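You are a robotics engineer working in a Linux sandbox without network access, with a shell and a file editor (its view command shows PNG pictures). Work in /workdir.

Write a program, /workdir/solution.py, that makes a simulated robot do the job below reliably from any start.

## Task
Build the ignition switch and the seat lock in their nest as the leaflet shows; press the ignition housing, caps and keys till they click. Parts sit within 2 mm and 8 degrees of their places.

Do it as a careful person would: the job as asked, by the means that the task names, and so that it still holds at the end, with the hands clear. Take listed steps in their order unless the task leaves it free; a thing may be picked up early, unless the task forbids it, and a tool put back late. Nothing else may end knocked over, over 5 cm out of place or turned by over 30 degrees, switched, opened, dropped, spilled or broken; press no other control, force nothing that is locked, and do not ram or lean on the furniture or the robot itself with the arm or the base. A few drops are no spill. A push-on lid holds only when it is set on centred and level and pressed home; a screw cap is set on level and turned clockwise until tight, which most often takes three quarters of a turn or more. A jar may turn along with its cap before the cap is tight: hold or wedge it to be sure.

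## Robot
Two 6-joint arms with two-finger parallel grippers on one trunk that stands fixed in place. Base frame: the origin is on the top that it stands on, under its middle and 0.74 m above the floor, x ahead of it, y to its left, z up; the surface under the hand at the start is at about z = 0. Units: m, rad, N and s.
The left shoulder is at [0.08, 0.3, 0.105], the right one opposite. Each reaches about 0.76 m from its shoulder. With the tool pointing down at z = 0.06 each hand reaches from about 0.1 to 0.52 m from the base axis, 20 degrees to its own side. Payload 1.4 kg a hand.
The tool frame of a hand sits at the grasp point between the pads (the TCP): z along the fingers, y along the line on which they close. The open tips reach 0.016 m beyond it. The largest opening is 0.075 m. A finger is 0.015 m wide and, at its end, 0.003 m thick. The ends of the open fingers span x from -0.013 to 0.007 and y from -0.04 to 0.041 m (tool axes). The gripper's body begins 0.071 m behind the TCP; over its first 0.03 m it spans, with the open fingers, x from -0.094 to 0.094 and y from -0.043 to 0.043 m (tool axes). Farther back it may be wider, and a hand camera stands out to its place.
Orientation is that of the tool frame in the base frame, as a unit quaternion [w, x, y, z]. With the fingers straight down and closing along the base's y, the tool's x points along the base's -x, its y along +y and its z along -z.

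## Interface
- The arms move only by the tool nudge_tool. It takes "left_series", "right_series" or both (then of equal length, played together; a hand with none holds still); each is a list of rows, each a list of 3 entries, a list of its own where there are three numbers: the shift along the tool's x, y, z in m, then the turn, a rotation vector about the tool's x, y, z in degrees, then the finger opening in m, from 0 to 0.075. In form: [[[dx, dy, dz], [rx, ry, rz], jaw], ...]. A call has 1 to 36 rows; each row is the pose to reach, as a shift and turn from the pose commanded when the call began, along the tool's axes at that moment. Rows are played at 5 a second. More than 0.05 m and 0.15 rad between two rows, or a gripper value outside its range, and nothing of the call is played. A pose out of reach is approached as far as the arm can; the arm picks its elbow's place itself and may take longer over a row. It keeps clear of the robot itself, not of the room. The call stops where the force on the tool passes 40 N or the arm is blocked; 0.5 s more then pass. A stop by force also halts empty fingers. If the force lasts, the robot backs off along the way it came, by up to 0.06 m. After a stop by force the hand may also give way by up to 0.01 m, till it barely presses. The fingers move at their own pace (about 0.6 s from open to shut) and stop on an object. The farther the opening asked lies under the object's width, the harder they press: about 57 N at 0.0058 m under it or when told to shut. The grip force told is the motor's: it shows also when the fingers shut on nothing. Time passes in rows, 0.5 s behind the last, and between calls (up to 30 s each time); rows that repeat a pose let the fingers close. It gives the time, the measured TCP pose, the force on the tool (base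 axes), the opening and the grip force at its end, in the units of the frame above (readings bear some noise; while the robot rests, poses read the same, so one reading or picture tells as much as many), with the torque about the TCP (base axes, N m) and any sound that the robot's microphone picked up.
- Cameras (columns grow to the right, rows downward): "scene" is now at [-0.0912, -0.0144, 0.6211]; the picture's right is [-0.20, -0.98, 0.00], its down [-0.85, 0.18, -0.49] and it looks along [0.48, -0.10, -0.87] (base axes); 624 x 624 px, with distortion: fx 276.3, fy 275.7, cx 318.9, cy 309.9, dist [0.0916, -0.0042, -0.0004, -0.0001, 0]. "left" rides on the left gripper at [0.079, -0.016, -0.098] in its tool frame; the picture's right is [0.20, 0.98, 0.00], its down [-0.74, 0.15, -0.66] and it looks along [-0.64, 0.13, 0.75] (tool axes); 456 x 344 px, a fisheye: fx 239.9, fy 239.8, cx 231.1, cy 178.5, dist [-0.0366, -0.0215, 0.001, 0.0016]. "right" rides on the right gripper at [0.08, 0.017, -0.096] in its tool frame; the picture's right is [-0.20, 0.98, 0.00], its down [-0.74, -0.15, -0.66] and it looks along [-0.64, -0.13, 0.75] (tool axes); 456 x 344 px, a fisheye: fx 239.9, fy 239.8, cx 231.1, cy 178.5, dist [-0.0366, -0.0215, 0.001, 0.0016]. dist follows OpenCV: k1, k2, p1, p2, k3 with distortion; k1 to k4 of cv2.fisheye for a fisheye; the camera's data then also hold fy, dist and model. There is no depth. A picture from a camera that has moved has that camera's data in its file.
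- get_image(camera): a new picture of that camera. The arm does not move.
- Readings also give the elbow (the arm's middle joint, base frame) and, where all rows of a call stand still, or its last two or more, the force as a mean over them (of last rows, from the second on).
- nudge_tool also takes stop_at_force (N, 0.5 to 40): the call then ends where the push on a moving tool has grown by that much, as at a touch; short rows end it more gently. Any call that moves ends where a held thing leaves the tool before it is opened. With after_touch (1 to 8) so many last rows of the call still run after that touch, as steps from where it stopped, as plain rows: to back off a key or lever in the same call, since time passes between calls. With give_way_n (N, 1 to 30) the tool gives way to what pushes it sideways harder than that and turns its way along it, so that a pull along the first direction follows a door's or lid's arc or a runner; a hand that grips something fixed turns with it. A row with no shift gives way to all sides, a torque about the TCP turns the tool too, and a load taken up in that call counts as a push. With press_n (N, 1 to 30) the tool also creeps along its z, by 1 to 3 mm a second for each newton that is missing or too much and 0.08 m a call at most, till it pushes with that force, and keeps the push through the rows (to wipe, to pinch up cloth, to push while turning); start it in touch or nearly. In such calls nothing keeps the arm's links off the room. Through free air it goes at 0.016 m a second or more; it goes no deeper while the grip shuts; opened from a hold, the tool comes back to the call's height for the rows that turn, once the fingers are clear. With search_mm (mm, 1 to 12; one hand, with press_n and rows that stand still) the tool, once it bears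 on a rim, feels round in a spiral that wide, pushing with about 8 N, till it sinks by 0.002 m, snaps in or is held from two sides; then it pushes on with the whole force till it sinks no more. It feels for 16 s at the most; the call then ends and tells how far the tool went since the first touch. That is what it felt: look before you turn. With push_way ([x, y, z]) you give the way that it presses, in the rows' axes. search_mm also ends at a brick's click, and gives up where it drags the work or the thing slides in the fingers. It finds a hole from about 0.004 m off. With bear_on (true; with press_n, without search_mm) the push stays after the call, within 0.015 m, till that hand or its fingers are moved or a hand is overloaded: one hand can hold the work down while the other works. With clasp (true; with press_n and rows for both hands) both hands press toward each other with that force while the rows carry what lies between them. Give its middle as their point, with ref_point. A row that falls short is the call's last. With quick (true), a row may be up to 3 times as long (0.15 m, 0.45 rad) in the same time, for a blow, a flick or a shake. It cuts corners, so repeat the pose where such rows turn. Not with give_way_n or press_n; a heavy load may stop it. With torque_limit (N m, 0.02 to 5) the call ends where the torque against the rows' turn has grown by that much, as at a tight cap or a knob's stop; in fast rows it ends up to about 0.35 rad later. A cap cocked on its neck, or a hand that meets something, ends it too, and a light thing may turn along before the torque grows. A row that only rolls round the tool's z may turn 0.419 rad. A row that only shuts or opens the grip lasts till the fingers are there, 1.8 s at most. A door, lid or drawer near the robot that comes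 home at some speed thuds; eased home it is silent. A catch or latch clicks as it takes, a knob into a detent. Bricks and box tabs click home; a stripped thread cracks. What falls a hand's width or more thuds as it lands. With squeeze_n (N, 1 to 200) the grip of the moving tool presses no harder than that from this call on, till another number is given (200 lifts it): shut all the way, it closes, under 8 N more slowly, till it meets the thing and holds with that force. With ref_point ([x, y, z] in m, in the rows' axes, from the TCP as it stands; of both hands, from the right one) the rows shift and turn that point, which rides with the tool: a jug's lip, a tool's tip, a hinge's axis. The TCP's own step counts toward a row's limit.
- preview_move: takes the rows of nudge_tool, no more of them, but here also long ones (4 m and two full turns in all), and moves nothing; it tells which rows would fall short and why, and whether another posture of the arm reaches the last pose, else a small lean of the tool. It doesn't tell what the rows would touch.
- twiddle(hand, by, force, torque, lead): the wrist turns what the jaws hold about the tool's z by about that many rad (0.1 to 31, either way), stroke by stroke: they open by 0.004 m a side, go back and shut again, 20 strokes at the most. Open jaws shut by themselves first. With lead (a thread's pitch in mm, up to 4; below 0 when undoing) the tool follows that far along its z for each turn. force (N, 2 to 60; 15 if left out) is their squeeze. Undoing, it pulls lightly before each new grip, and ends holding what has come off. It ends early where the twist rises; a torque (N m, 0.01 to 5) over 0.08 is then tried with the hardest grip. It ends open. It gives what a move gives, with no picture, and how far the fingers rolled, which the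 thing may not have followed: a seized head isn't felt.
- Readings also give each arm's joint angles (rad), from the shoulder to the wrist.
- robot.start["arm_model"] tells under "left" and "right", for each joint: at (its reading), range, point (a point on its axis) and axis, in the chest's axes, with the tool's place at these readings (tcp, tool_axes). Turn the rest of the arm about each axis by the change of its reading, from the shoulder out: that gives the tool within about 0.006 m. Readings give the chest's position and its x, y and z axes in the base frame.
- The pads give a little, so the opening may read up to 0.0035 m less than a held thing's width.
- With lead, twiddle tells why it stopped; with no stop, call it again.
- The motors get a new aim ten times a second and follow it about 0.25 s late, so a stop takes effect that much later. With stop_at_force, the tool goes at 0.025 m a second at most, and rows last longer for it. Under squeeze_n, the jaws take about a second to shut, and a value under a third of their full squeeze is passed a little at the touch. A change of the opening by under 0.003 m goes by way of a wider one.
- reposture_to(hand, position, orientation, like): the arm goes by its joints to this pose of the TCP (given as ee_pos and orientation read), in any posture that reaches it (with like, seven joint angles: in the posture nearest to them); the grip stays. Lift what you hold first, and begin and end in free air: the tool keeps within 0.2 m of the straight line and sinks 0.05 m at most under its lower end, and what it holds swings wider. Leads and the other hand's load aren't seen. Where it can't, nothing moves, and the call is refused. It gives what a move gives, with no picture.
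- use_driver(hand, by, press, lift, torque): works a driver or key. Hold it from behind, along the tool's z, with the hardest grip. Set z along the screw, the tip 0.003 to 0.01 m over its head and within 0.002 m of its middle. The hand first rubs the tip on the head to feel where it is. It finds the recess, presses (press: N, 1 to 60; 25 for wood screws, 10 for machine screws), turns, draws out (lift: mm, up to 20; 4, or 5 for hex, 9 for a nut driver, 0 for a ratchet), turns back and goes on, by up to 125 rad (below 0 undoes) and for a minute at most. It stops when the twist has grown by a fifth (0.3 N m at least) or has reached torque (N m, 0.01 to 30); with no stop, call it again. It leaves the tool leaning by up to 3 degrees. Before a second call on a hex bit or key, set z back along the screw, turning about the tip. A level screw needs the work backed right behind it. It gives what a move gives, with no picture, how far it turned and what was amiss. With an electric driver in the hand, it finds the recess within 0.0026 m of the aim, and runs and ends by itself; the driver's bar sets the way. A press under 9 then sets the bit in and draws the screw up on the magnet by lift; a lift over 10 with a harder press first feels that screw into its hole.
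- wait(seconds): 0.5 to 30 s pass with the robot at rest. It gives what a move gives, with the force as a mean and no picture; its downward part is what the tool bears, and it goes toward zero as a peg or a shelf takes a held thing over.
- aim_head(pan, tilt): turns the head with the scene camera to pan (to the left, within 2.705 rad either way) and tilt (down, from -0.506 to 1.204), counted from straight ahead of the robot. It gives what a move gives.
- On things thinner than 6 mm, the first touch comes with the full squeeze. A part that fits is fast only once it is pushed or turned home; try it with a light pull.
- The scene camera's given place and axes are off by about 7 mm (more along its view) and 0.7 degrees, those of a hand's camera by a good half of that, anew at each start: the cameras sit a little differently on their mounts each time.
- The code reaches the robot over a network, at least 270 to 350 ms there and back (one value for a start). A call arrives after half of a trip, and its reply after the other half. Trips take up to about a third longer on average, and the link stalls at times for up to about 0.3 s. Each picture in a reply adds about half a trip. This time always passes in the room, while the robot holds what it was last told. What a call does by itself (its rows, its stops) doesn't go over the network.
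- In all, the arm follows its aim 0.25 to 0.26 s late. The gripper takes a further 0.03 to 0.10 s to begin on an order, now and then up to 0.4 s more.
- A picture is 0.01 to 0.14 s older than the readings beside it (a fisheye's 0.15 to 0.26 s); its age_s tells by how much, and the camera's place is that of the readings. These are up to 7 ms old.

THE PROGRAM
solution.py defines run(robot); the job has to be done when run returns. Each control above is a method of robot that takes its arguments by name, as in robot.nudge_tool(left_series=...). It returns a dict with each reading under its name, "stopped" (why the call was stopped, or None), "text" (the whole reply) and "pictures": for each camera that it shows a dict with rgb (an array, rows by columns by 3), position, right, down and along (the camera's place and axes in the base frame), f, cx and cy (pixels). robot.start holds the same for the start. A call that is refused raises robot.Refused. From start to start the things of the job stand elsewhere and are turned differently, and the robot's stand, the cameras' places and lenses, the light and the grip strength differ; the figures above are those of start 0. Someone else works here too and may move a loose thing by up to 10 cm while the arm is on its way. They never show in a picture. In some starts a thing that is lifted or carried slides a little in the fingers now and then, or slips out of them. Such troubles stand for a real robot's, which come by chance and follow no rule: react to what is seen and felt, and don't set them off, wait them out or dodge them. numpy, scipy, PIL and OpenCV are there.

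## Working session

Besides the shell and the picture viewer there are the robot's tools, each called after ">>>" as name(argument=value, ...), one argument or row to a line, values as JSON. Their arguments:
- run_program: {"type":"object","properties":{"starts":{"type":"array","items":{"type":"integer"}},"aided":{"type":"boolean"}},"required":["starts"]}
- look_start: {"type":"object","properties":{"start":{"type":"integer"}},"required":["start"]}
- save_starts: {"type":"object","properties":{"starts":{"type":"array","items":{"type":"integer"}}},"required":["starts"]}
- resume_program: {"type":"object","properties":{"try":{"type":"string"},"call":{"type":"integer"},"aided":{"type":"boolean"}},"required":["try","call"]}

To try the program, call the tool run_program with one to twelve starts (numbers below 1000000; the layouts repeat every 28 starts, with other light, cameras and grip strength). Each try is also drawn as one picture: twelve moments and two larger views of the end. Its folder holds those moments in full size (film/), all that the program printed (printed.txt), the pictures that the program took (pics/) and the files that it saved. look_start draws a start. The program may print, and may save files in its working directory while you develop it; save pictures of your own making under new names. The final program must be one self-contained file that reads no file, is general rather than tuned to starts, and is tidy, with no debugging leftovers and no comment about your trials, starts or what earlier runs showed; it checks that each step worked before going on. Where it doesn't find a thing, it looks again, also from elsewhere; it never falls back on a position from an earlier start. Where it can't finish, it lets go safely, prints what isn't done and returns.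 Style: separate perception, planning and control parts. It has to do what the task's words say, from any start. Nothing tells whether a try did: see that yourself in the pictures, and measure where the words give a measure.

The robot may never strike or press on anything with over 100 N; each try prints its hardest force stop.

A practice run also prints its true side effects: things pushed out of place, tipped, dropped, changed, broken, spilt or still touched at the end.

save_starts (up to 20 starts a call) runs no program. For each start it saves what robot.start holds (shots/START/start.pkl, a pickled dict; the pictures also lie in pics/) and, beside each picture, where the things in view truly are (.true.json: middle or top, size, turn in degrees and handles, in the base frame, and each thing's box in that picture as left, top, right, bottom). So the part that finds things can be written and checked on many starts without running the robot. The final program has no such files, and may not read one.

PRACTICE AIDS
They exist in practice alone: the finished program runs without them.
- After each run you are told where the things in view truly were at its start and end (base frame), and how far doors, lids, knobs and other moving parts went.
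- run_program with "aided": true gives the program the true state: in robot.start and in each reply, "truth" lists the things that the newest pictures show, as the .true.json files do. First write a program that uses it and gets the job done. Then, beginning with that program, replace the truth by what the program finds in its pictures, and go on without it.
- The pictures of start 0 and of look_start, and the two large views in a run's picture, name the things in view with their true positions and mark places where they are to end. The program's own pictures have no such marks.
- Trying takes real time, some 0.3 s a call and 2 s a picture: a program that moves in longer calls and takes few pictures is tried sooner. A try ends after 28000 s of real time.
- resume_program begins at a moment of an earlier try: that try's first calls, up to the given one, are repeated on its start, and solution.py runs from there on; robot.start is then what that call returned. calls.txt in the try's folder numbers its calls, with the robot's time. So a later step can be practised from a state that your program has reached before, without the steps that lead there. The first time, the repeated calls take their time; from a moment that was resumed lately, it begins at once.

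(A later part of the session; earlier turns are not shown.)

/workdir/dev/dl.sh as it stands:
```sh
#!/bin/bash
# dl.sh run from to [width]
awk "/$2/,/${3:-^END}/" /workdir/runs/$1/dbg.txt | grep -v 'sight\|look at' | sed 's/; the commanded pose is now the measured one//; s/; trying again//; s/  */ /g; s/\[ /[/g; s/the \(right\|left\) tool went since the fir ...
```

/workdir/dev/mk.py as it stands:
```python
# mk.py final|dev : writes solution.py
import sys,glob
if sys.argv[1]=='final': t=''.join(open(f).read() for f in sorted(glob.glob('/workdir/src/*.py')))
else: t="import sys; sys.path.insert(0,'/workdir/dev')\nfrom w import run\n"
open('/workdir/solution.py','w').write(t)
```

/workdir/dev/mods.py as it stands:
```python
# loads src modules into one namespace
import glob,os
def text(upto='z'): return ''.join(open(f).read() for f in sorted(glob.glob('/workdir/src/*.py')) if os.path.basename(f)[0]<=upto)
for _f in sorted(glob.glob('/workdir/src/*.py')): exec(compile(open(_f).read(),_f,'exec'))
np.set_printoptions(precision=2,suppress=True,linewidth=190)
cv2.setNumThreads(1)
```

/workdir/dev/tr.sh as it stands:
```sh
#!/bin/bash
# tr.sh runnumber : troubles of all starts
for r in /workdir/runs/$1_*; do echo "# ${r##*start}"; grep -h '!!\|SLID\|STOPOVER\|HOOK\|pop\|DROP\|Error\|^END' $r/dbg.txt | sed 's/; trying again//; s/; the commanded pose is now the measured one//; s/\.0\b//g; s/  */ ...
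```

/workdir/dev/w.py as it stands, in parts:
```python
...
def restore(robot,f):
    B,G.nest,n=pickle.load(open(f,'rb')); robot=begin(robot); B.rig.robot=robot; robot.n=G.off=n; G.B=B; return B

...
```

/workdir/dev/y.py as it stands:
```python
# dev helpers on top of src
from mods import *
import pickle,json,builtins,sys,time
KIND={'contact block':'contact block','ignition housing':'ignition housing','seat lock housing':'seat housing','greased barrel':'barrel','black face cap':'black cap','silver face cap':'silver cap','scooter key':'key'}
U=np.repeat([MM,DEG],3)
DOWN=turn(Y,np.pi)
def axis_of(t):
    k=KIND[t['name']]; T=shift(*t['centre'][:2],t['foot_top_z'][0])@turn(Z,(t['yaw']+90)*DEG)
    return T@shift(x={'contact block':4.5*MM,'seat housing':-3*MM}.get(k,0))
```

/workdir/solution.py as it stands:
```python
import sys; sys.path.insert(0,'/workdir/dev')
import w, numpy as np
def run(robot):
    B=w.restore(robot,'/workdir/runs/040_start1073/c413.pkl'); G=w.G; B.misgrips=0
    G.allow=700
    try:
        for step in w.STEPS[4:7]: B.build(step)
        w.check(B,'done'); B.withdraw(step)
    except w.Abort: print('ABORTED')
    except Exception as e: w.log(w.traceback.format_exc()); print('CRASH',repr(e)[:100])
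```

>>> resume_program(
  try="040_start1073",
  call=413,
  aided=true,
)

```text
start 1073: the program ran to its end; ended at 1654 s after 213 calls; force stops 0; side effects: none; picture: runs/041_start1073/film.png
truly, at the start (base frame, m): contact block middle [0.453, 0.252, 0.01], turned 166.0 degrees; seat lock housing middle [0.165, 0.203, 0.015], turned 93.0 degrees; greased barrel middle [0.409, 0.116, 0.017], turned 126.0 degrees; greased barrel middle [0.35, 0.168, 0.017], turned -167.0 degrees; ignition housing middle [0.197, 0.074, 0.015], turned -143.0 degrees; black face cap middle [0.168, -0.01, 0.008], turned 40.0 degrees; silver face cap middle [0.287, -0.147, 0.008], turned -174.0 degrees; scooter key middle [0.333, -0.231, 0.031], turned -90.0 degrees; scooter key middle [0.333, -0.273, 0.031], turned -90.0 degrees; stock carton middle [0.65, 0.48, 0.045], turned -84.0 degrees; stock carton middle [0.66, -0.47, 0.045], turned -94.0 degrees; leaflet middle [0.616, 0.001, 0.133], turned -90.0 degrees
truly, at the end (base frame, m): contact block middle [0.294, 0.03, 0.016], turned -90.0 degrees; seat lock housing middle [0.298, -0.044, 0.024], turned 165.0 degrees; greased barrel middle [0.097, -0.105, 0.017], turned 61.0 degrees; greased barrel middle [0.298, 0.03, 0.04], turned 90.0 degrees; ignition housing middle [0.298, 0.03, 0.035], turned -89.0 degrees; black face cap middle [0.168, -0.01, 0.008], turned 40.0 degrees; silver face cap middle [0.287, -0.147, 0.008], turned -174.0 degrees; scooter key middle [0.333, -0.231, 0.031], turned -90.0 degrees; scooter key middle [0.333, -0.273, 0.031], turned -90.0 degrees; leaflet middle [0.616, 0.001, 0.133], turned -90.0 degrees
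ABORTED
```

```bash
cd /workdir; dev/dl.sh 041_start1073 '== seat lock barrel' '== black' 140 | grep -v "survey\|in hand\|aligned" | head -60
```

```text
== seat lock barrel call 413 909s
 lowered True [0.4 -1.1 -1.1 -0.5 0.1 -0.1]
 in nest #424 0.81 False [-0.1 0.3 -0.6 -0.4 -0.7 -7.3] {err [2.7 -0. -1.1] yaw 106 tilt 1/16}
 in nest #427 0.76 False [0.3 0.4 -2. -1.1 0.7 -3.7] {err [3.5 0.4 -2.6] yaw 109 tilt 1/16}
 in nest #429 0.83 False [0.1 0.1 -1.7 -0.6 -0. 13. ] {err [3. 0.9 -2.2] yaw 126 tilt 1/16}
 in nest #432 0.75 True [-0.4 0.4 0.7 -0.9 -1. -12.1] {err [2.3 0. 0.2] yaw 101 tilt 1/16}
== seat lock housing call 432 951s
 examine #434 [-200. -101.] d 111 barrel 1.09 seat h 0.48 silver 0.29 {err [0.2 1.5 0.2] yaw -1 tilt 0/0}
!! seat lock housing: the seat housing could not be gripped where it lay [434 955s]
 locate [2. -42.] [437, 439, 441]
 candidate 11.8 like 0.67 room 0.0 [-0. -42. 23.] {err [-0.3 -0.2 -0.7] yaw -2 tilt 4/16} 2s
 candidate 9.2 like 0.75 room 0.0 [-7. -137. -2.] {err [-7.3 -95.4 -26.1] yaw -142 tilt 48/16} 2s
 candidate 1.9 like 0.47 room 1.0 [-108. 3. 19.] {err [-107.8 44.6 -4.5] yaw 24 tilt 50/16} 2s
 candidate 13.5 like 0.80 room 0.0 [2. -36. 22.] {err [2. 5.8 -1.9] yaw 176 tilt 18/16} 1s
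 candidate 3.1 like 0.44 room 1.0 [-122. -12. 30.] {err [-121.7 30.1 6. ] yaw -111 tilt 34/16} 2s
 examine #447 [332. -375.] d 181 barrel 0.32 seat h 0.31 black 0.20 BLANK
 examine #447 [302. -385.] d 158 barrel 0.28 seat h 0.27 black 0.21 BLANK
 locate [62. 188.] [449, 451, 453]
 candidate 42.7 like 0.53 room 1.0 [173. 108. 75.] {err [173.2 150.4 50.8] yaw -72 tilt 100/16} 1s
 candidate 33.1 like 0.48 room 1.0 [173. 108. 72.] {err [173.3 149.5 48.4] yaw 138 tilt 88/16} 1s
 candidate 0.8 like 0.41 room 0.0 [15. 89. 10.] {err [15.4 130.8 -13.8] yaw 25 tilt 126/16} 2s
 candidate -0.1 like -0.00 room 0.0 [-12. 89. 7.] {err [-11.5 131. -17.1] yaw -1 tilt 136/16} 1s
 examine #460 [-240. 62.] d 138 black 0.26 seat h 0.22 barrel 0.13 BLANK
 examine #478 [-145. 312.] d 54 silver 0.04 barrel 0.00 black -0.00 BLANK
 examine #487 [-142. 245.] d 165 black 0.38 seat h 0.36 barrel 0.30 BLANK
 examine #524 [332. -375.] d 182 barrel 0.48 seat h 0.44 black 0.24 {IS key err [279.3 -120. -12. ] yaw -0 tilt 180/0}
 examine #524 [412. -373.] d 261 seat h 0.38 barrel 0.31 silver 0.25 BLANK
!! seat lock housing: the seat housing could not be gripped where it lay [528 1310s]
 examine #531 [330. -348.] d 179 barrel 0.15 seat h 0.13 black 0.08 BLANK
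 locate [310. -418.] [537, 539, 541]
 candidate 13.0 like 0.22 room 1.0 [298. -466. 48.] {err [298.3 -423.8 24.4] yaw -151 tilt 86/16} 2s
 candidate 17.9 like 0.31 room 1.0 [316. -466. 43.] {err [315.6 -423.8 18.7] yaw -116 tilt 98/16} 2s
 candidate 17.0 like 0.25 room 1.0 [309. -453. 50.] {err [308.9 -411. 26.1] yaw -91 tilt 88/16} 2s
 candidate 15.4 like 0.31 room 1.0 [315. -482. 44.] {err [314.7 -440. 20. ] yaw -146 tilt 98/16} 2s
 examine #545 [312. -388.] d 206 black 0.28 seat h 0.26 barrel 0.25 BLANK
 examine #547 [412. -370.] d 229 seat h 0.01 black -0.01 barrel -0.25 BLANK
 examine #572 [-242. 68.] d 63 barrel 0.17 black 0.12 seat h 0.04 BLANK
 locate [330. -348.] [601, 603, 605]
 candidate 10.9 like 0.29 room 1.0 [296. -430. 55.] {err [296.3 -387.7 30.8] yaw -176 tilt 89/16} 2s
 candidate 12.3 like 0.36 room 1.0 [311. -436. 46.] {err [310.9 -393.6 22.4] yaw 115 tilt 93/16} 2s
 candidate 6.3 like 0.44 room 1.0 [420. -410. 90.] {err [419.8 -367.8 66.1] yaw 162 tilt 94/16} 2s
 candidate 6.4 like 0.43 room 1.0 [419. -409. 89.] {err [419.3 -367.1 65.1] yaw -76 tilt 92/16} 1s
 locate [-0. 0.] [607, 609, 611]
 candidate 14.0 like 0.72 room 0.0 [2. -36. 23.] {err [2.3 6. -1.1] yaw 180 tilt 10/16} 2s
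 candidate 1.7 like 0.45 room 0.0 [-121. 5. 2.] {err [-121. 46.5 -21.6] yaw -138 tilt 176/16} 2s
 candidate 13.4 like 0.58 room 0.5 [1. -36. 28.] {err [0.6 6.4 4. ] yaw -5 tilt 10/16} 2s
 candidate 13.8 like 0.55 room 0.5 [-3. -41. 31.] {err [-2.5 1.4 6.9] yaw 15 tilt 14/16} 2s
 candidate 6.0 like 0.78 room 0.0 [-29. 94. 1.] {err [-28.7 135.6 -22.8] yaw -29 tilt 126/16} 1s
 pinpoint #613 True 0.54 {err [0.3 5.8 3.6] yaw -6 tilt 11/16}
 grip right cost 18.7 lean -9 > -20 STOPOVER 1620s
 pinpoint #616 True 0.67 {err [0.5 5.1 3.3] yaw -6 tilt 12/16}
!! seat lock housing: the grip on the seat housing has the wrong width [619 1635s]
 locate [1. -37.] [622, 624, 626]
 candidate 8.5 like 0.69 room 0.0 [1. -35. 22.] {err [1.2 7.3 -2.3] yaw -172 tilt 2/16} 2s
 candidate 10.4 like 0.85 room 0.0 [-7. -139. 2.] {err [-6.8 -96.9 -22.2] yaw 141 tilt 23/16} 1s
 candidate 3.0 like 0.52 room 0.0 [-119. 3. 9.] {err [-119.2 44.9 -15.1] yaw 178 tilt 113/16} 2s
 candidate 10.1 like 0.79 room 0.0 [2. -36. 22.] {err [1.7 6. -1.7] yaw 179 tilt 15/16} 2s
 candidate 6.3 like 0.55 room 1.0 [-112. -6. 29.] {err [-112.1 36.3 4.8] yaw 31 tilt 119/16} 2s
== abort call 626 1653s
```

```bash
cd /workdir; sed -i "s/robot.n=G.off=n; G.B=B; return B/robot.n=G.off=n; G.B=B; b=B.bench; b.built=[Body(SHAPES[st.kind],x.pose) for st,x in zip(STEPS,b.built)]; b.fixtures={k:Body(SHAPES[k],p) for k,(s,p) in b.fixtures.items()}; return B/" dev/w.py; grep -c "b.built=" dev/w.py
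```

```text
1
```

>>> resume_program(
  try="040_start1073",
  call=413,
  aided=true,
)

```text
start 1073: the program ran to its end; ended at 1209 s after 134 calls; force stops 0; side effects: none; picture: runs/042_start1073/film.png
truly, at the start (base frame, m): contact block middle [0.453, 0.252, 0.01], turned 166.0 degrees; seat lock housing middle [0.165, 0.203, 0.015], turned 93.0 degrees; greased barrel middle [0.409, 0.116, 0.017], turned 126.0 degrees; greased barrel middle [0.35, 0.168, 0.017], turned -167.0 degrees; ignition housing middle [0.197, 0.074, 0.015], turned -143.0 degrees; black face cap middle [0.168, -0.01, 0.008], turned 40.0 degrees; silver face cap middle [0.287, -0.147, 0.008], turned -174.0 degrees; scooter key middle [0.333, -0.231, 0.031], turned -90.0 degrees; scooter key middle [0.333, -0.273, 0.031], turned -90.0 degrees; stock carton middle [0.65, 0.48, 0.045], turned -84.0 degrees; stock carton middle [0.66, -0.47, 0.045], turned -94.0 degrees; leaflet middle [0.616, 0.001, 0.133], turned -90.0 degrees
truly, at the end (base frame, m): contact block middle [0.293, 0.03, 0.016], turned -90.0 degrees; seat lock housing middle [0.301, -0.044, 0.021], turned -92.0 degrees; greased barrel middle [0.299, -0.044, 0.026], turned 87.0 degrees; greased barrel middle [0.298, 0.03, 0.04], turned 90.0 degrees; ignition housing middle [0.298, 0.03, 0.035], turned -89.0 degrees; black face cap middle [0.298, 0.03, 0.051], turned 25.0 degrees; silver face cap middle [0.298, -0.044, 0.037], turned -113.0 degrees; scooter key middle [0.333, -0.231, 0.031], turned -90.0 degrees; scooter key middle [0.333, -0.273, 0.031], turned -90.0 degrees
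```

```bash
cd /workdir; dev/dl.sh 042_start1073 '== seat lock barrel' '== black' 140 | grep -v "survey\|in hand\|aligned\|candid" | head -40
```

```text
== seat lock barrel call 413 909s
 lowered True [0.7 -0.5 -1.3 -0.2 -0.1 -0. ]
 in nest #424 0.55 False [-0. 0.1 -0.6 -0.3 -0.5 1.4] {err [2.8 0.2 -1. ] yaw 114 tilt 1/16}
 in nest #426 0.38 False [-0.2 0.1 -1.9 -0.2 -0.9 -3.6] {err [2.6 -0. -2.4] yaw 109 tilt 1/16}
 in nest #429 0.39 False [0.3 0.3 -4.4 -0.2 1.1 -10.5] {err [3.5 -0.2 -4.9] yaw 103 tilt 1/16}
 in nest #432 0.30 False [0.1 -0. -2.9 -0.2 -0.1 -0. ] {err [3.1 0. -3.4] yaw 113 tilt 0/16}
== seat lock housing call 432 954s
 examine #434 [-200. -101.] d 112 barrel 1.09 seat h 0.45 silver 0.33 {err [0.6 1.8 -0.2] yaw -0 tilt 0/0}
 locate [0. -42.] [436, 438, 440]
 pinpoint #443 True 0.81 {err [-0.1 0. -0.6] yaw -0 tilt 15/16}
 grip left cost 0.9 lean 5 > -10 1005s
 pinpoint #447 True 0.73 {err [-0.4 0.1 -0.5] yaw -0 tilt 15/16}
 taken #450 open 20.4 0.85 [-0.4 -0.3 0.1 -0.1 0.1 -0.6] {err [0. 0.3 -0.5] yaw -0 tilt 15/16}
 lowered True [-1.6 -0.8 2.4 -0.4 0.3 0.2]
 inserted True [-1.6 -0.8 2.4 -0.4 0.3 0.2] 1038s
 in nest #465 0.77 True [-0.4 0. -0.7 -0.4 -0.9 -1. ] {err [-0.6 0.1 -1.1] yaw 1 tilt 1/0}
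 examine #467 [-200. -101.] d 79 barrel 0.88 silver 0.23 black 0.09 {err [0.1 -0.5 -0.3] yaw -1 tilt 0/0}
 grip left cost 0.6 lean 0 > 0 1047s
 pinpoint #471 True 0.85 {err [-0.7 -0.4 -0.1] yaw -0 tilt 0/0}
 taken #474 open 13.3 0.76 [-0.5 -0.4 -0.1 -0.3 0.2 3. ] {err [-0.6 -0.6 -0.3] yaw 3 tilt 1/3}
 lowered True [-0. 0.1 -1. 0. -0. 0.1]
 inserted True [-0. 0.1 -1. 0. -0. 0.1] 1074s
 in nest #486 0.94 True [-0. -0. 2.6 0.1 -0.3 -3. ] {err [-0.1 -0.1 -0.4] yaw 0 tilt 0/0}
== black cap call 486 1078s
```

```bash
cd /workdir; python dev/mk.py dev; rm -f runs/00*/log*.pk runs/01*/log*.pk
```

```text
(no output)
```

>>> run_program(
  starts=[1075,1076,1077,1078,1079,1080,1081,1082,1083,1084,1085,1086],
  aided=true,
)

```text
start 1075: the program ran to its end; ended at 435 s after 222 calls; force stops 0; side effects: none; picture: runs/043_start1075/film.png
truly, at the start (base frame, m): contact block middle [0.177, 0.214, 0.01], turned 159.0 degrees; seat lock housing middle [0.194, 0.022, 0.015], turned 166.0 degrees; greased barrel middle [0.158, 0.098, 0.017], turned 159.0 degrees; greased barrel middle [0.434, -0.172, 0.017], turned -162.0 degrees; ignition housing middle [0.273, -0.204, 0.015], turned 179.0 degrees; black face cap middle [0.177, -0.075, 0.008], turned 92.0 degrees; silver face cap middle [0.133, -0.045, 0.008], turned 2.0 degrees; scooter key middle [0.333, -0.281, 0.031], turned -90.0 degrees; scooter key middle [0.333, -0.323, 0.031], turned -90.0 degrees; stock carton middle [0.65, 0.43, 0.045], turned -84.0 degrees; leaflet middle [0.569, 0.014, 0.133], turned -86.0 degrees; stock carton middle [0.66, -0.52, 0.045], turned -94.0 degrees
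truly, at the end (base frame, m): contact block middle [0.293, -0.02, 0.016], turned -90.0 degrees; seat lock housing middle [0.301, -0.094, 0.021], turned -90.0 degrees; greased barrel middle [0.298, -0.02, 0.04], turned 92.0 degrees; greased barrel middle [0.298, -0.094, 0.026], turned 90.0 degrees; ignition housing middle [0.298, -0.02, 0.035], turned -91.0 degrees; black face cap middle [0.298, -0.02, 0.051], turned 78.0 degrees; silver face cap middle [0.298, -0.094, 0.037], turned 4.0 degrees; scooter key middle [0.297, -0.02, 0.056], turned -90.0 degrees; scooter key middle [0.297, -0.094, 0.042], turned -90.0 degrees; stock carton middle [0.65, 0.43, 0.045], turned -84.0 degrees

start 1076: the program ran to its end; ended at 495 s after 246 calls; force stops 0; side effects: none; picture: runs/043_start1076/film.png
truly, at the start (base frame, m): contact block middle [0.375, 0.131, 0.01], turned 23.0 degrees; seat lock housing middle [0.325, -0.094, 0.015], turned 77.0 degrees; greased barrel middle [0.239, 0.157, 0.017], turned 16.0 degrees; greased barrel middle [0.186, -0.007, 0.017], turned -149.0 degrees; ignition housing middle [0.304, 0.356, 0.015], turned 20.0 degrees; black face cap middle [0.39, 0.053, 0.008], turned -100.0 degrees; silver face cap middle [0.276, -0.164, 0.008], turned -76.0 degrees; scooter key middle [0.283, -0.231, 0.031], turned -90.0 degrees; scooter key middle [0.283, -0.273, 0.031], turned -90.0 degrees; stock carton middle [0.6, 0.48, 0.045], turned -84.0 degrees; stock carton middle [0.61, -0.47, 0.045], turned -94.0 degrees; leaflet middle [0.558, 0.031, 0.133], turned -95.0 degrees
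truly, at the end (base frame, m): contact block middle [0.243, 0.03, 0.016], turned -89.0 degrees; seat lock housing middle [0.251, -0.044, 0.021], turned -90.0 degrees; greased barrel middle [0.248, -0.044, 0.026], turned -88.0 degrees; ignition housing middle [0.248, 0.03, 0.035], turned -89.0 degrees; black face cap middle [0.248, 0.03, 0.051], turned -84.0 degrees; silver face cap middle [0.248, -0.044, 0.037], turned -44.0 degrees; scooter key middle [0.248, -0.044, 0.042], turned -91.0 degrees; scooter key middle [0.247, 0.03, 0.056], turned -91.0 degrees; stock carton middle [0.6, 0.48, 0.045], turned -84.0 degrees; stock carton middle [0.61, -0.47, 0.045], turned -94.0 degrees

start 1077: the program ran to its end; ended at 464 s after 226 calls; force stops 0; side effects: none; picture: runs/043_start1077/film.png
truly, at the start (base frame, m): contact block middle [0.439, 0.029, 0.01], turned 44.0 degrees; seat lock housing middle [0.232, -0.314, 0.015], turned 122.0 degrees; greased barrel middle [0.368, 0.034, 0.017], turned 66.0 degrees; greased barrel middle [0.443, 0.364, 0.017], turned 175.0 degrees; ignition housing middle [0.235, -0.166, 0.015], turned -45.0 degrees; black face cap middle [0.305, 0.171, 0.008], turned -94.0 degrees; silver face cap middle [0.196, 0.099, 0.008], turned 15.0 degrees; scooter key middle [0.333, -0.231, 0.031], turned -90.0 degrees; scooter key middle [0.333, -0.273, 0.031], turned -90.0 degrees; stock carton middle [0.65, 0.48, 0.045], turned -84.0 degrees; stock carton middle [0.66, -0.47, 0.045], turned -94.0 degrees; leaflet middle [0.603, 0.037, 0.133], turned -90.0 degrees
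truly, at the end (base frame, m): contact block middle [0.294, 0.03, 0.016], turned -90.0 degrees; seat lock housing middle [0.301, -0.044, 0.021], turned -91.0 degrees; greased barrel middle [0.298, -0.044, 0.026], turned 86.0 degrees; ignition housing middle [0.298, 0.03, 0.035], turned -90.0 degrees; black face cap middle [0.298, 0.03, 0.051], turned -4.0 degrees; silver face cap middle [0.298, -0.044, 0.037], turned -15.0 degrees; scooter key middle [0.297, -0.044, 0.042], turned -90.0 degrees; scooter key middle [0.298, 0.03, 0.056], turned -90.0 degrees; stock carton middle [0.65, 0.48, 0.045], turned -84.0 degrees

start 1078: the program ran to its end; ended at 429 s after 223 calls; force stops 0; side effects: none; picture: runs/043_start1078/film.png
truly, at the start (base frame, m): contact block middle [0.169, 0.018, 0.01], turned -46.0 degrees; seat lock housing middle [0.333, 0.245, 0.015], turned -136.0 degrees; greased barrel middle [0.397, 0.467, 0.017], turned -2.0 degrees; greased barrel middle [0.208, 0.263, 0.017], turned 176.0 degrees; ignition housing middle [0.289, 0.366, 0.015], turned -63.0 degrees; black face cap middle [0.413, 0.134, 0.008], turned 164.0 degrees; silver face cap middle [0.212, -0.168, 0.008], turned -20.0 degrees; scooter key middle [0.333, -0.131, 0.031], turned -90.0 degrees; scooter key middle [0.333, -0.173, 0.031], turned -90.0 degrees; leaflet middle [0.557, 0.164, 0.133], turned -94.0 degrees; stock carton middle [0.66, -0.37, 0.045], turned -94.0 degrees; stock carton middle [0.65, 0.58, 0.045], turned -84.0 degrees
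truly, at the end (base frame, m): contact block middle [0.293, 0.13, 0.016], turned -90.0 degrees; seat lock housing middle [0.301, 0.056, 0.021], turned -90.0 degrees; greased barrel middle [0.298, 0.057, 0.026], turned 90.0 degrees; ignition housing middle [0.298, 0.13, 0.035], turned -91.0 degrees; black face cap middle [0.298, 0.13, 0.051], turned -137.0 degrees; silver face cap middle [0.298, 0.056, 0.037], turned -50.0 degrees; scooter key middle [0.298, 0.057, 0.042], turned -90.0 degrees; scooter key middle [0.299, 0.13, 0.056], turned -90.0 degrees; stock carton middle [0.66, -0.37, 0.045], turned -94.0 degrees

start 1079: the program ran to its end; ended at 594 s after 278 calls; force stops 0; side effects: none; picture: runs/043_start1079/film.png
truly, at the start (base frame, m): contact block middle [0.317, -0.049, 0.01], turned 39.0 degrees; seat lock housing middle [0.14, -0.134, 0.015], turned -146.0 degrees; greased barrel middle [0.154, 0.188, 0.017], turned 136.0 degrees; greased barrel middle [0.375, 0.289, 0.017], turned -38.0 degrees; ignition housing middle [0.397, 0.207, 0.015], turned -137.0 degrees; black face cap middle [0.162, 0.05, 0.008], turned 154.0 degrees; silver face cap middle [0.367, 0.02, 0.008], turned -152.0 degrees; scooter key middle [0.283, -0.231, 0.031], turned -90.0 degrees; scooter key middle [0.283, -0.273, 0.031], turned -90.0 degrees; leaflet middle [0.507, -0.12, 0.133], turned -89.0 degrees; stock carton middle [0.6, 0.48, 0.045], turned -84.0 degrees; stock carton middle [0.61, -0.47, 0.045], turned -94.0 degrees
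truly, at the end (base frame, m): contact block middle [0.244, 0.03, 0.016], turned -90.0 degrees; seat lock housing middle [0.251, -0.044, 0.021], turned -90.0 degrees; greased barrel middle [0.248, 0.031, 0.04], turned -91.0 degrees; ignition housing middle [0.248, 0.03, 0.035], turned 89.0 degrees; black face cap middle [0.248, 0.03, 0.051], turned 139.0 degrees; silver face cap middle [0.248, -0.044, 0.037], turned -123.0 degrees; scooter key middle [0.248, -0.044, 0.042], turned -90.0 degrees; scooter key middle [0.247, 0.031, 0.056], turned -90.0 degrees; stock carton middle [0.6, 0.48, 0.045], turned -84.0 degrees; stock carton middle [0.61, -0.47, 0.045], turned -94.0 degrees

start 1080: the program ran to its end; ended at 625 s after 308 calls; force stops 0; side effects: none; picture: runs/043_start1080/film.png
truly, at the start (base frame, m): contact block middle [0.157, -0.261, 0.01], turned -11.0 degrees; seat lock housing middle [0.269, -0.345, 0.015], turned 90.0 degrees; greased barrel middle [0.223, 0.117, 0.017], turned -29.0 degrees; greased barrel middle [0.175, -0.077, 0.017], turned 157.0 degrees; ignition housing middle [0.089, 0.093, 0.015], turned -93.0 degrees; black face cap middle [0.16, 0.236, 0.008], turned -115.0 degrees; silver face cap middle [0.195, 0.023, 0.008], turned 166.0 degrees; scooter key middle [0.333, -0.281, 0.031], turned -90.0 degrees; scooter key middle [0.333, -0.323, 0.031], turned -90.0 degrees; stock carton middle [0.65, 0.43, 0.045], turned -84.0 degrees; leaflet middle [0.525, 0.013, 0.133], turned -88.0 degrees; stock carton middle [0.66, -0.52, 0.045], turned -94.0 degrees
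truly, at the end (base frame, m): contact block middle [0.293, -0.02, 0.016], turned -89.0 degrees; seat lock housing middle [0.301, -0.094, 0.021], turned -89.0 degrees; ignition housing middle [0.298, -0.02, 0.035], turned -90.0 degrees; black face cap middle [0.298, -0.02, 0.051], turned -84.0 degrees; silver face cap middle [0.298, -0.094, 0.037], turned 137.0 degrees; scooter key middle [0.297, -0.02, 0.056], turned -90.0 degrees; scooter key middle [0.299, -0.094, 0.042], turned 90.0 degrees; stock carton middle [0.65, 0.43, 0.045], turned -84.0 degrees

start 1081: the program ran to its end; ended at 491 s after 237 calls; force stops 0; side effects: none; picture: runs/043_start1081/film.png
truly, at the start (base frame, m): contact block middle [0.167, 0.099, 0.01], turned 179.0 degrees; seat lock housing middle [0.417, 0.016, 0.015], turned 133.0 degrees; greased barrel middle [0.307, 0.208, 0.017], turned 17.0 degrees; greased barrel middle [0.306, 0.135, 0.017], turned -66.0 degrees; ignition housing middle [0.26, 0.387, 0.015], turned -89.0 degrees; black face cap middle [0.181, -0.038, 0.008], turned -26.0 degrees; silver face cap middle [0.159, -0.228, 0.008], turned -141.0 degrees; scooter key middle [0.333, -0.231, 0.031], turned -90.0 degrees; scooter key middle [0.333, -0.273, 0.031], turned -90.0 degrees; leaflet middle [0.582, 0.09, 0.133], turned -88.0 degrees; stock carton middle [0.65, 0.48, 0.045], turned -84.0 degrees; stock carton middle [0.66, -0.47, 0.045], turned -94.0 degrees
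truly, at the end (base frame, m): contact block middle [0.293, 0.03, 0.016], turned -91.0 degrees; seat lock housing middle [0.301, -0.044, 0.021], turned -90.0 degrees; greased barrel middle [0.297, -0.043, 0.026], turned -90.0 degrees; ignition housing middle [0.298, 0.03, 0.035], turned -90.0 degrees; black face cap middle [0.298, 0.03, 0.051], turned 4.0 degrees; silver face cap middle [0.298, -0.044, 0.037], turned -142.0 degrees; scooter key middle [0.298, -0.043, 0.042], turned -91.0 degrees; scooter key middle [0.297, 0.03, 0.056], turned -90.0 degrees

start 1082: the program ran to its end; ended at 439 s after 220 calls; force stops 0; side effects: none; picture: runs/043_start1082/film.png
truly, at the start (base frame, m): contact block middle [0.201, 0.092, 0.01], turned 23.0 degrees; seat lock housing middle [0.382, -0.101, 0.015], turned -65.0 degrees; greased barrel middle [0.211, -0.004, 0.017], turned 1.0 degrees; greased barrel middle [0.389, 0.031, 0.017], turned 166.0 degrees; ignition housing middle [0.302, 0.203, 0.015], turned 3.0 degrees; black face cap middle [0.403, 0.161, 0.008], turned 77.0 degrees; silver face cap middle [0.332, 0.132, 0.008], turned -131.0 degrees; scooter key middle [0.333, -0.231, 0.031], turned -90.0 degrees; scooter key middle [0.333, -0.273, 0.031], turned -90.0 degrees; leaflet middle [0.548, 0.091, 0.133], turned -86.0 degrees; stock carton middle [0.65, 0.48, 0.045], turned -84.0 degrees; stock carton middle [0.66, -0.47, 0.045], turned -94.0 degrees
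truly, at the end (base frame, m): contact block middle [0.294, 0.03, 0.016], turned -89.0 degrees; seat lock housing middle [0.301, -0.044, 0.021], turned -89.0 degrees; greased barrel middle [0.298, 0.031, 0.04], turned 88.0 degrees; ignition housing middle [0.298, 0.03, 0.035], turned -90.0 degrees; black face cap middle [0.298, 0.03, 0.051], turned 122.0 degrees; silver face cap middle [0.298, -0.044, 0.037], turned 169.0 degrees; scooter key middle [0.298, -0.044, 0.042], turned -90.0 degrees; scooter key middle [0.298, 0.031, 0.056], turned -90.0 degrees

start 1083: the program ran to its end; ended at 525 s after 260 calls; force stops 0; side effects: none; picture: runs/043_start1083/film.png
truly, at the start (base frame, m): contact block middle [0.213, 0.036, 0.01], turned 105.0 degrees; seat lock housing middle [0.409, 0.089, 0.015], turned -110.0 degrees; greased barrel middle [0.317, 0.475, 0.017], turned 171.0 degrees; ignition housing middle [0.206, 0.201, 0.015], turned 102.0 degrees; black face cap middle [0.15, 0.176, 0.008], turned -34.0 degrees; silver face cap middle [0.165, -0.179, 0.008], turned -94.0 degrees; scooter key middle [0.333, -0.081, 0.031], turned -90.0 degrees; scooter key middle [0.333, -0.123, 0.031], turned -90.0 degrees; leaflet middle [0.569, 0.169, 0.133], turned -90.0 degrees; stock carton middle [0.66, -0.32, 0.045], turned -94.0 degrees; stock carton middle [0.65, 0.63, 0.045], turned -84.0 degrees
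truly, at the end (base frame, m): contact block middle [0.293, 0.18, 0.016], turned -91.0 degrees; seat lock housing middle [0.301, 0.106, 0.021], turned -90.0 degrees; greased barrel middle [0.298, 0.18, 0.04], turned 89.0 degrees; greased barrel middle [0.299, 0.106, 0.026], turned -90.0 degrees; ignition housing middle [0.298, 0.18, 0.035], turned 90.0 degrees; black face cap middle [0.298, 0.18, 0.051], turned -49.0 degrees; silver face cap middle [0.298, 0.106, 0.037], turned 42.0 degrees; scooter key middle [0.299, 0.18, 0.056], turned -90.0 degrees; scooter key middle [0.299, 0.106, 0.042], turned 90.0 degrees; stock carton middle [0.66, -0.32, 0.045], turned -94.0 degrees

start 1084: the program ran to its end; ended at 441 s after 243 calls; force stops 0; side effects: none; picture: runs/043_start1084/film.png
truly, at the start (base frame, m): contact block middle [0.434, 0.081, 0.01], turned -146.0 degrees; seat lock housing middle [0.286, 0.115, 0.015], turned -78.0 degrees; greased barrel middle [0.401, -0.095, 0.017], turned 180.0 degrees; greased barrel middle [0.19, -0.046, 0.017], turned -47.0 degrees; ignition housing middle [0.193, 0.203, 0.015], turned -111.0 degrees; black face cap middle [0.369, -0.205, 0.008], turned -16.0 degrees; silver face cap middle [0.208, -0.098, 0.008], turned -45.0 degrees; scooter key middle [0.333, -0.281, 0.031], turned -90.0 degrees; scooter key middle [0.333, -0.323, 0.031], turned -90.0 degrees; leaflet middle [0.572, -0.184, 0.133], turned -86.0 degrees; stock carton middle [0.65, 0.43, 0.045], turned -84.0 degrees; stock carton middle [0.66, -0.52, 0.045], turned -94.0 degrees
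truly, at the end (base frame, m): contact block middle [0.293, -0.02, 0.016], turned -90.0 degrees; seat lock housing middle [0.301, -0.094, 0.021], turned -89.0 degrees; greased barrel middle [0.297, -0.019, 0.04], turned -88.0 degrees; ignition housing middle [0.298, -0.02, 0.035], turned -90.0 degrees; black face cap middle [0.298, -0.02, 0.051], turned -94.0 degrees; silver face cap middle [0.298, -0.094, 0.037], turned -60.0 degrees; scooter key middle [0.297, -0.019, 0.056], turned -90.0 degrees; scooter key middle [0.297, -0.094, 0.042], turned -90.0 degrees; stock carton middle [0.65, 0.43, 0.045], turned -84.0 degrees

start 1085: the program ran to its end; ended at 486 s after 236 calls; force stops 0; side effects: none; picture: runs/043_start1085/film.png
truly, at the start (base frame, m): contact block middle [0.459, 0.298, 0.01], turned -102.0 degrees; seat lock housing middle [0.228, -0.179, 0.015], turned 178.0 degrees; greased barrel middle [0.529, 0.143, 0.017], turned 173.0 degrees; greased barrel middle [0.239, 0.211, 0.017], turned 71.0 degrees; ignition housing middle [0.11, 0.118, 0.015], turned 105.0 degrees; black face cap middle [0.42, 0.046, 0.008], turned -72.0 degrees; silver face cap middle [0.276, 0.083, 0.008], turned -94.0 degrees; scooter key middle [0.333, -0.281, 0.031], turned -90.0 degrees; scooter key middle [0.333, -0.323, 0.031], turned -90.0 degrees; leaflet middle [0.578, -0.101, 0.133], turned -87.0 degrees; stock carton middle [0.65, 0.43, 0.045], turned -84.0 degrees; stock carton middle [0.66, -0.52, 0.045], turned -94.0 degrees
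truly, at the end (base frame, m): contact block middle [0.293, -0.02, 0.016], turned -90.0 degrees; seat lock housing middle [0.301, -0.094, 0.021], turned -90.0 degrees; greased barrel middle [0.298, -0.093, 0.026], turned -87.0 degrees; ignition housing middle [0.298, -0.02, 0.035], turned 90.0 degrees; black face cap middle [0.298, -0.02, 0.051], turned -57.0 degrees; silver face cap middle [0.298, -0.094, 0.037], turned -93.0 degrees; scooter key middle [0.297, -0.094, 0.042], turned -90.0 degrees; scooter key middle [0.297, -0.019, 0.056], turned -90.0 degrees; stock carton middle [0.65, 0.43, 0.045], turned -84.0 degrees

start 1086: the program ran to its end; ended at 448 s after 229 calls; force stops 0; side effects: none; picture: runs/043_start1086/film.png
truly, at the start (base frame, m): contact block middle [0.485, 0.35, 0.01], turned 86.0 degrees; seat lock housing middle [0.429, 0.045, 0.015], turned 128.0 degrees; greased barrel middle [0.345, 0.249, 0.017], turned 146.0 degrees; greased barrel middle [0.44, 0.163, 0.017], turned -179.0 degrees; ignition housing middle [0.361, 0.143, 0.015], turned 121.0 degrees; black face cap middle [0.352, -0.028, 0.008], turned 119.0 degrees; silver face cap middle [0.211, -0.014, 0.008], turned -23.0 degrees; scooter key middle [0.333, -0.131, 0.031], turned -90.0 degrees; scooter key middle [0.333, -0.173, 0.031], turned -90.0 degrees; leaflet middle [0.604, 0.095, 0.133], turned -89.0 degrees; stock carton middle [0.66, -0.37, 0.045], turned -94.0 degrees; stock carton middle [0.65, 0.58, 0.045], turned -84.0 degrees
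truly, at the end (base frame, m): contact block middle [0.293, 0.13, 0.016], turned -90.0 degrees; seat lock housing middle [0.301, 0.056, 0.021], turned -88.0 degrees; greased barrel middle [0.298, 0.13, 0.04], turned 90.0 degrees; greased barrel middle [0.298, 0.056, 0.026], turned -88.0 degrees; ignition housing middle [0.298, 0.13, 0.035], turned 91.0 degrees; black face cap middle [0.298, 0.13, 0.051], turned -135.0 degrees; silver face cap middle [0.298, 0.056, 0.037], turned 6.0 degrees; scooter key middle [0.297, 0.13, 0.056], turned 90.0 degrees; scooter key middle [0.298, 0.056, 0.042], turned -90.0 degrees; stock carton middle [0.66, -0.37, 0.045], turned -94.0 degrees
```

```bash
cd /workdir; dev/tr.sh 043 | grep -v "^END"
```

```text
# 1075
# 1076
!! seat lock housing: the seat lock housing does not go home [115 263s]
# 1077
# 1078
# 1079
!! seat lock housing: the part has slipped out [89 211s]
!! stopped in row 1 (right hand): the held thing left the tool [91 215s]
 grip right cost 11.2 lean -20 > 42 STOPOVER 231s
!! seat lock housing: the part has slipped out [125 287s]
!! stopped in row 1 (right hand): the held thing left the tool [127 291s]
# 1080
 grip right cost 7.4 lean -20 > -20 STOPOVER 91s
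!! seat lock key: the seat lock key does not go home [257 498s]
!! seat lock key: the seat lock key does not go home [271 536s]
# 1081
# 1082
# 1083
# 1084
 in hand #69 0.82 SLID open 26.2 [-0.2 0.1 4.2 0. 5.2 -0. ] {err [ 0.5 -1.1 0. ] yaw -1 tilt 5/0} T [ 2. -0.2 15.3]
# 1085
!! contact block: the contact block does not go home [62 166s]
# 1086
```

```bash
cd /workdir; ls; ls src dev | head -100; wc -l src/*.py; awk 'length>120 {print FILENAME": "FNR": "length}' src/*.py
```

```text
dev
pics
runs
shots
solution.py
src
start0
dev:
__pycache__
a1.py
ba.py
cam.py
core0.py
d1.py
d2.py
d3.py
d4.py
d5.py
dl.sh
dropstub.py
e1.py
e2.py
e3.py
e4.py
e5.py
e6.py
e7.py
ed.py
feas.py
final_029.py
g1.py
g10.py
g11.py
g12.py
g13.py
g14.py
g15.py
g16.py
g17.py
g2.py
g3.py
g4.py
g5.py
g6.py
g7.py
g8.py
g9.py
geom.json
geom.py
h1.py
h10.py
h2.py
h3.py
h4.py
h5.py
h6.py
h7.py
h8.py
h9.py
i1.py
i2.py
i3.py
i4.py
i5.py
i6.py
i7.py
j1.py
j2.py
j3.py
j4.py
j5.py
j6.py
j7.py
k0.py
k10.py
k11.py
k12.py
k13.py
k14.py
k15.py
k16.py
k4.py
k5.py
k6.py
k7.py
k8.py
k9.py
kin1.py
kin2.py
kin3.py
l1.py
l2.py
l3.py
l4.py
lay.py
lg.sh
lib.py
mk.py
mods.py
mounts.pkl
n1.py
nestba.py
nestfit.py
nestfits.pkl
nestfits2.pkl
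old.py
p1.py
   130 src/a_geometry.py
   164 src/b_shapes.py
   102 src/c_models.py
   273 src/d_vision.py
   270 src/e_kinematics.py
   120 src/f_survey.py
   790 src/g_bench.py
   481 src/h_planning.py
   208 src/i_control.py
   433 src/j_job.py
  2971 total
src/e_kinematics.py: 33: 128
src/e_kinematics.py: 84: 125
src/e_kinematics.py: 100: 121
src/e_kinematics.py: 102: 121
src/e_kinematics.py: 120: 127
src/f_survey.py: 99: 121
src/g_bench.py: 120: 125
src/g_bench.py: 373: 126
src/g_bench.py: 397: 121
src/g_bench.py: 406: 121
src/g_bench.py: 590: 124
src/g_bench.py: 619: 122
src/g_bench.py: 630: 121
src/g_bench.py: 636: 124
src/g_bench.py: 669: 121
src/g_bench.py: 718: 125
src/g_bench.py: 737: 127
src/g_bench.py: 769: 128
src/h_planning.py: 25: 126
src/h_planning.py: 102: 121
src/h_planning.py: 179: 122
src/h_planning.py: 241: 125
src/h_planning.py: 253: 121
src/h_planning.py: 327: 121
src/h_planning.py: 377: 121
src/h_planning.py: 386: 122
src/h_planning.py: 429: 123
src/h_planning.py: 432: 122
src/h_planning.py: 440: 123
src/h_planning.py: 441: 126
src/i_control.py: 161: 121
src/i_control.py: 174: 123
src/j_job.py: 190: 124
src/j_job.py: 234: 124
```

```bash
cd /workdir; cat dev/mk.py; cat dev/tr.sh; cat dev/dl.sh; ls -d runs/* 2>/dev/null | tail -15; ls -d */ 
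```

```text
# mk.py final|dev : writes solution.py
import sys,glob
if sys.argv[1]=='final': t=''.join(open(f).read() for f in sorted(glob.glob('/workdir/src/*.py')))
else: t="import sys; sys.path.insert(0,'/workdir/dev')\nfrom w import run\n"
open('/workdir/solution.py','w').write(t)
#!/bin/bash
# tr.sh runnumber : troubles of all starts
for r in /workdir/runs/$1_*; do echo "# ${r##*start}"; grep -h '!!\|SLID\|STOPOVER\|HOOK\|pop\|DROP\|Error\|^END' $r/dbg.txt | sed 's/; trying again//; s/; the commanded pose is now the measured one//; s/\.0\b//g; s/  */ /g' | cut -c1-${2:-140}; done
#!/bin/bash
# dl.sh run from to [width]
awk "/$2/,/${3:-^END}/" /workdir/runs/$1/dbg.txt | grep -v 'sight\|look at' | sed 's/; the commanded pose is now the measured one//; s/; trying again//; s/  */ /g; s/\[ /[/g; s/the \(right\|left\) tool went since the first touch/went/' | cut -c1-${4:-150}
runs/040_start1074
runs/041_start1073
runs/042_start1073
runs/043_start1075
runs/043_start1076
runs/043_start1077
runs/043_start1078
runs/043_start1079
runs/043_start1080
runs/043_start1081
runs/043_start1082
runs/043_start1083
runs/043_start1084
runs/043_start1085
runs/043_start1086
dev/
pics/
runs/
shots/
src/
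start0/
```

```bash
cd /workdir; dev/tr.sh 043; grep -n '^==\|^STEP\|step' runs/043_start1080/dbg.txt | head -30
```

```text
# 1075
END 435s
# 1076
!! seat lock housing: the seat lock housing does not go home [115 263s]
END 495s
# 1077
END 463s
# 1078
END 428s
# 1079
!! seat lock housing: the part has slipped out [89 211s]
!! stopped in row 1 (right hand): the held thing left the tool [91 215s]
 grip right cost 11.2 lean -20 > 42 STOPOVER 231s
!! seat lock housing: the part has slipped out [125 287s]
!! stopped in row 1 (right hand): the held thing left the tool [127 291s]
END 594s
# 1080
 grip right cost 7.4 lean -20 > -20 STOPOVER 91s
!! seat lock key: the seat lock key does not go home [257 498s]
!! seat lock key: the seat lock key does not go home [271 536s]
END 624s
# 1081
END 490s
# 1082
END 439s
# 1083
END 524s
# 1084
 in hand #69 0.82 SLID open 26.2 [-0.2 0.1 4.2 0. 5.2 -0. ] {err [ 0.5 -1.1 0. ] yaw -1 tilt 5/0} T [ 2. -0.2 15.3]
END 440s
# 1085
!! contact block: the contact block does not go home [62 166s]
END 486s
# 1086
END 447s
13:== contact block call 24 56s
51:== ignition housing call 82 174s
66:== seat lock housing call 105 214s
80:== ignition barrel call 125 251s
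96:== seat lock barrel call 150 291s
110:== black cap call 170 325s
122:== silver cap call 190 364s
136:== ignition key call 215 412s
150:== seat lock key call 234 445s
```

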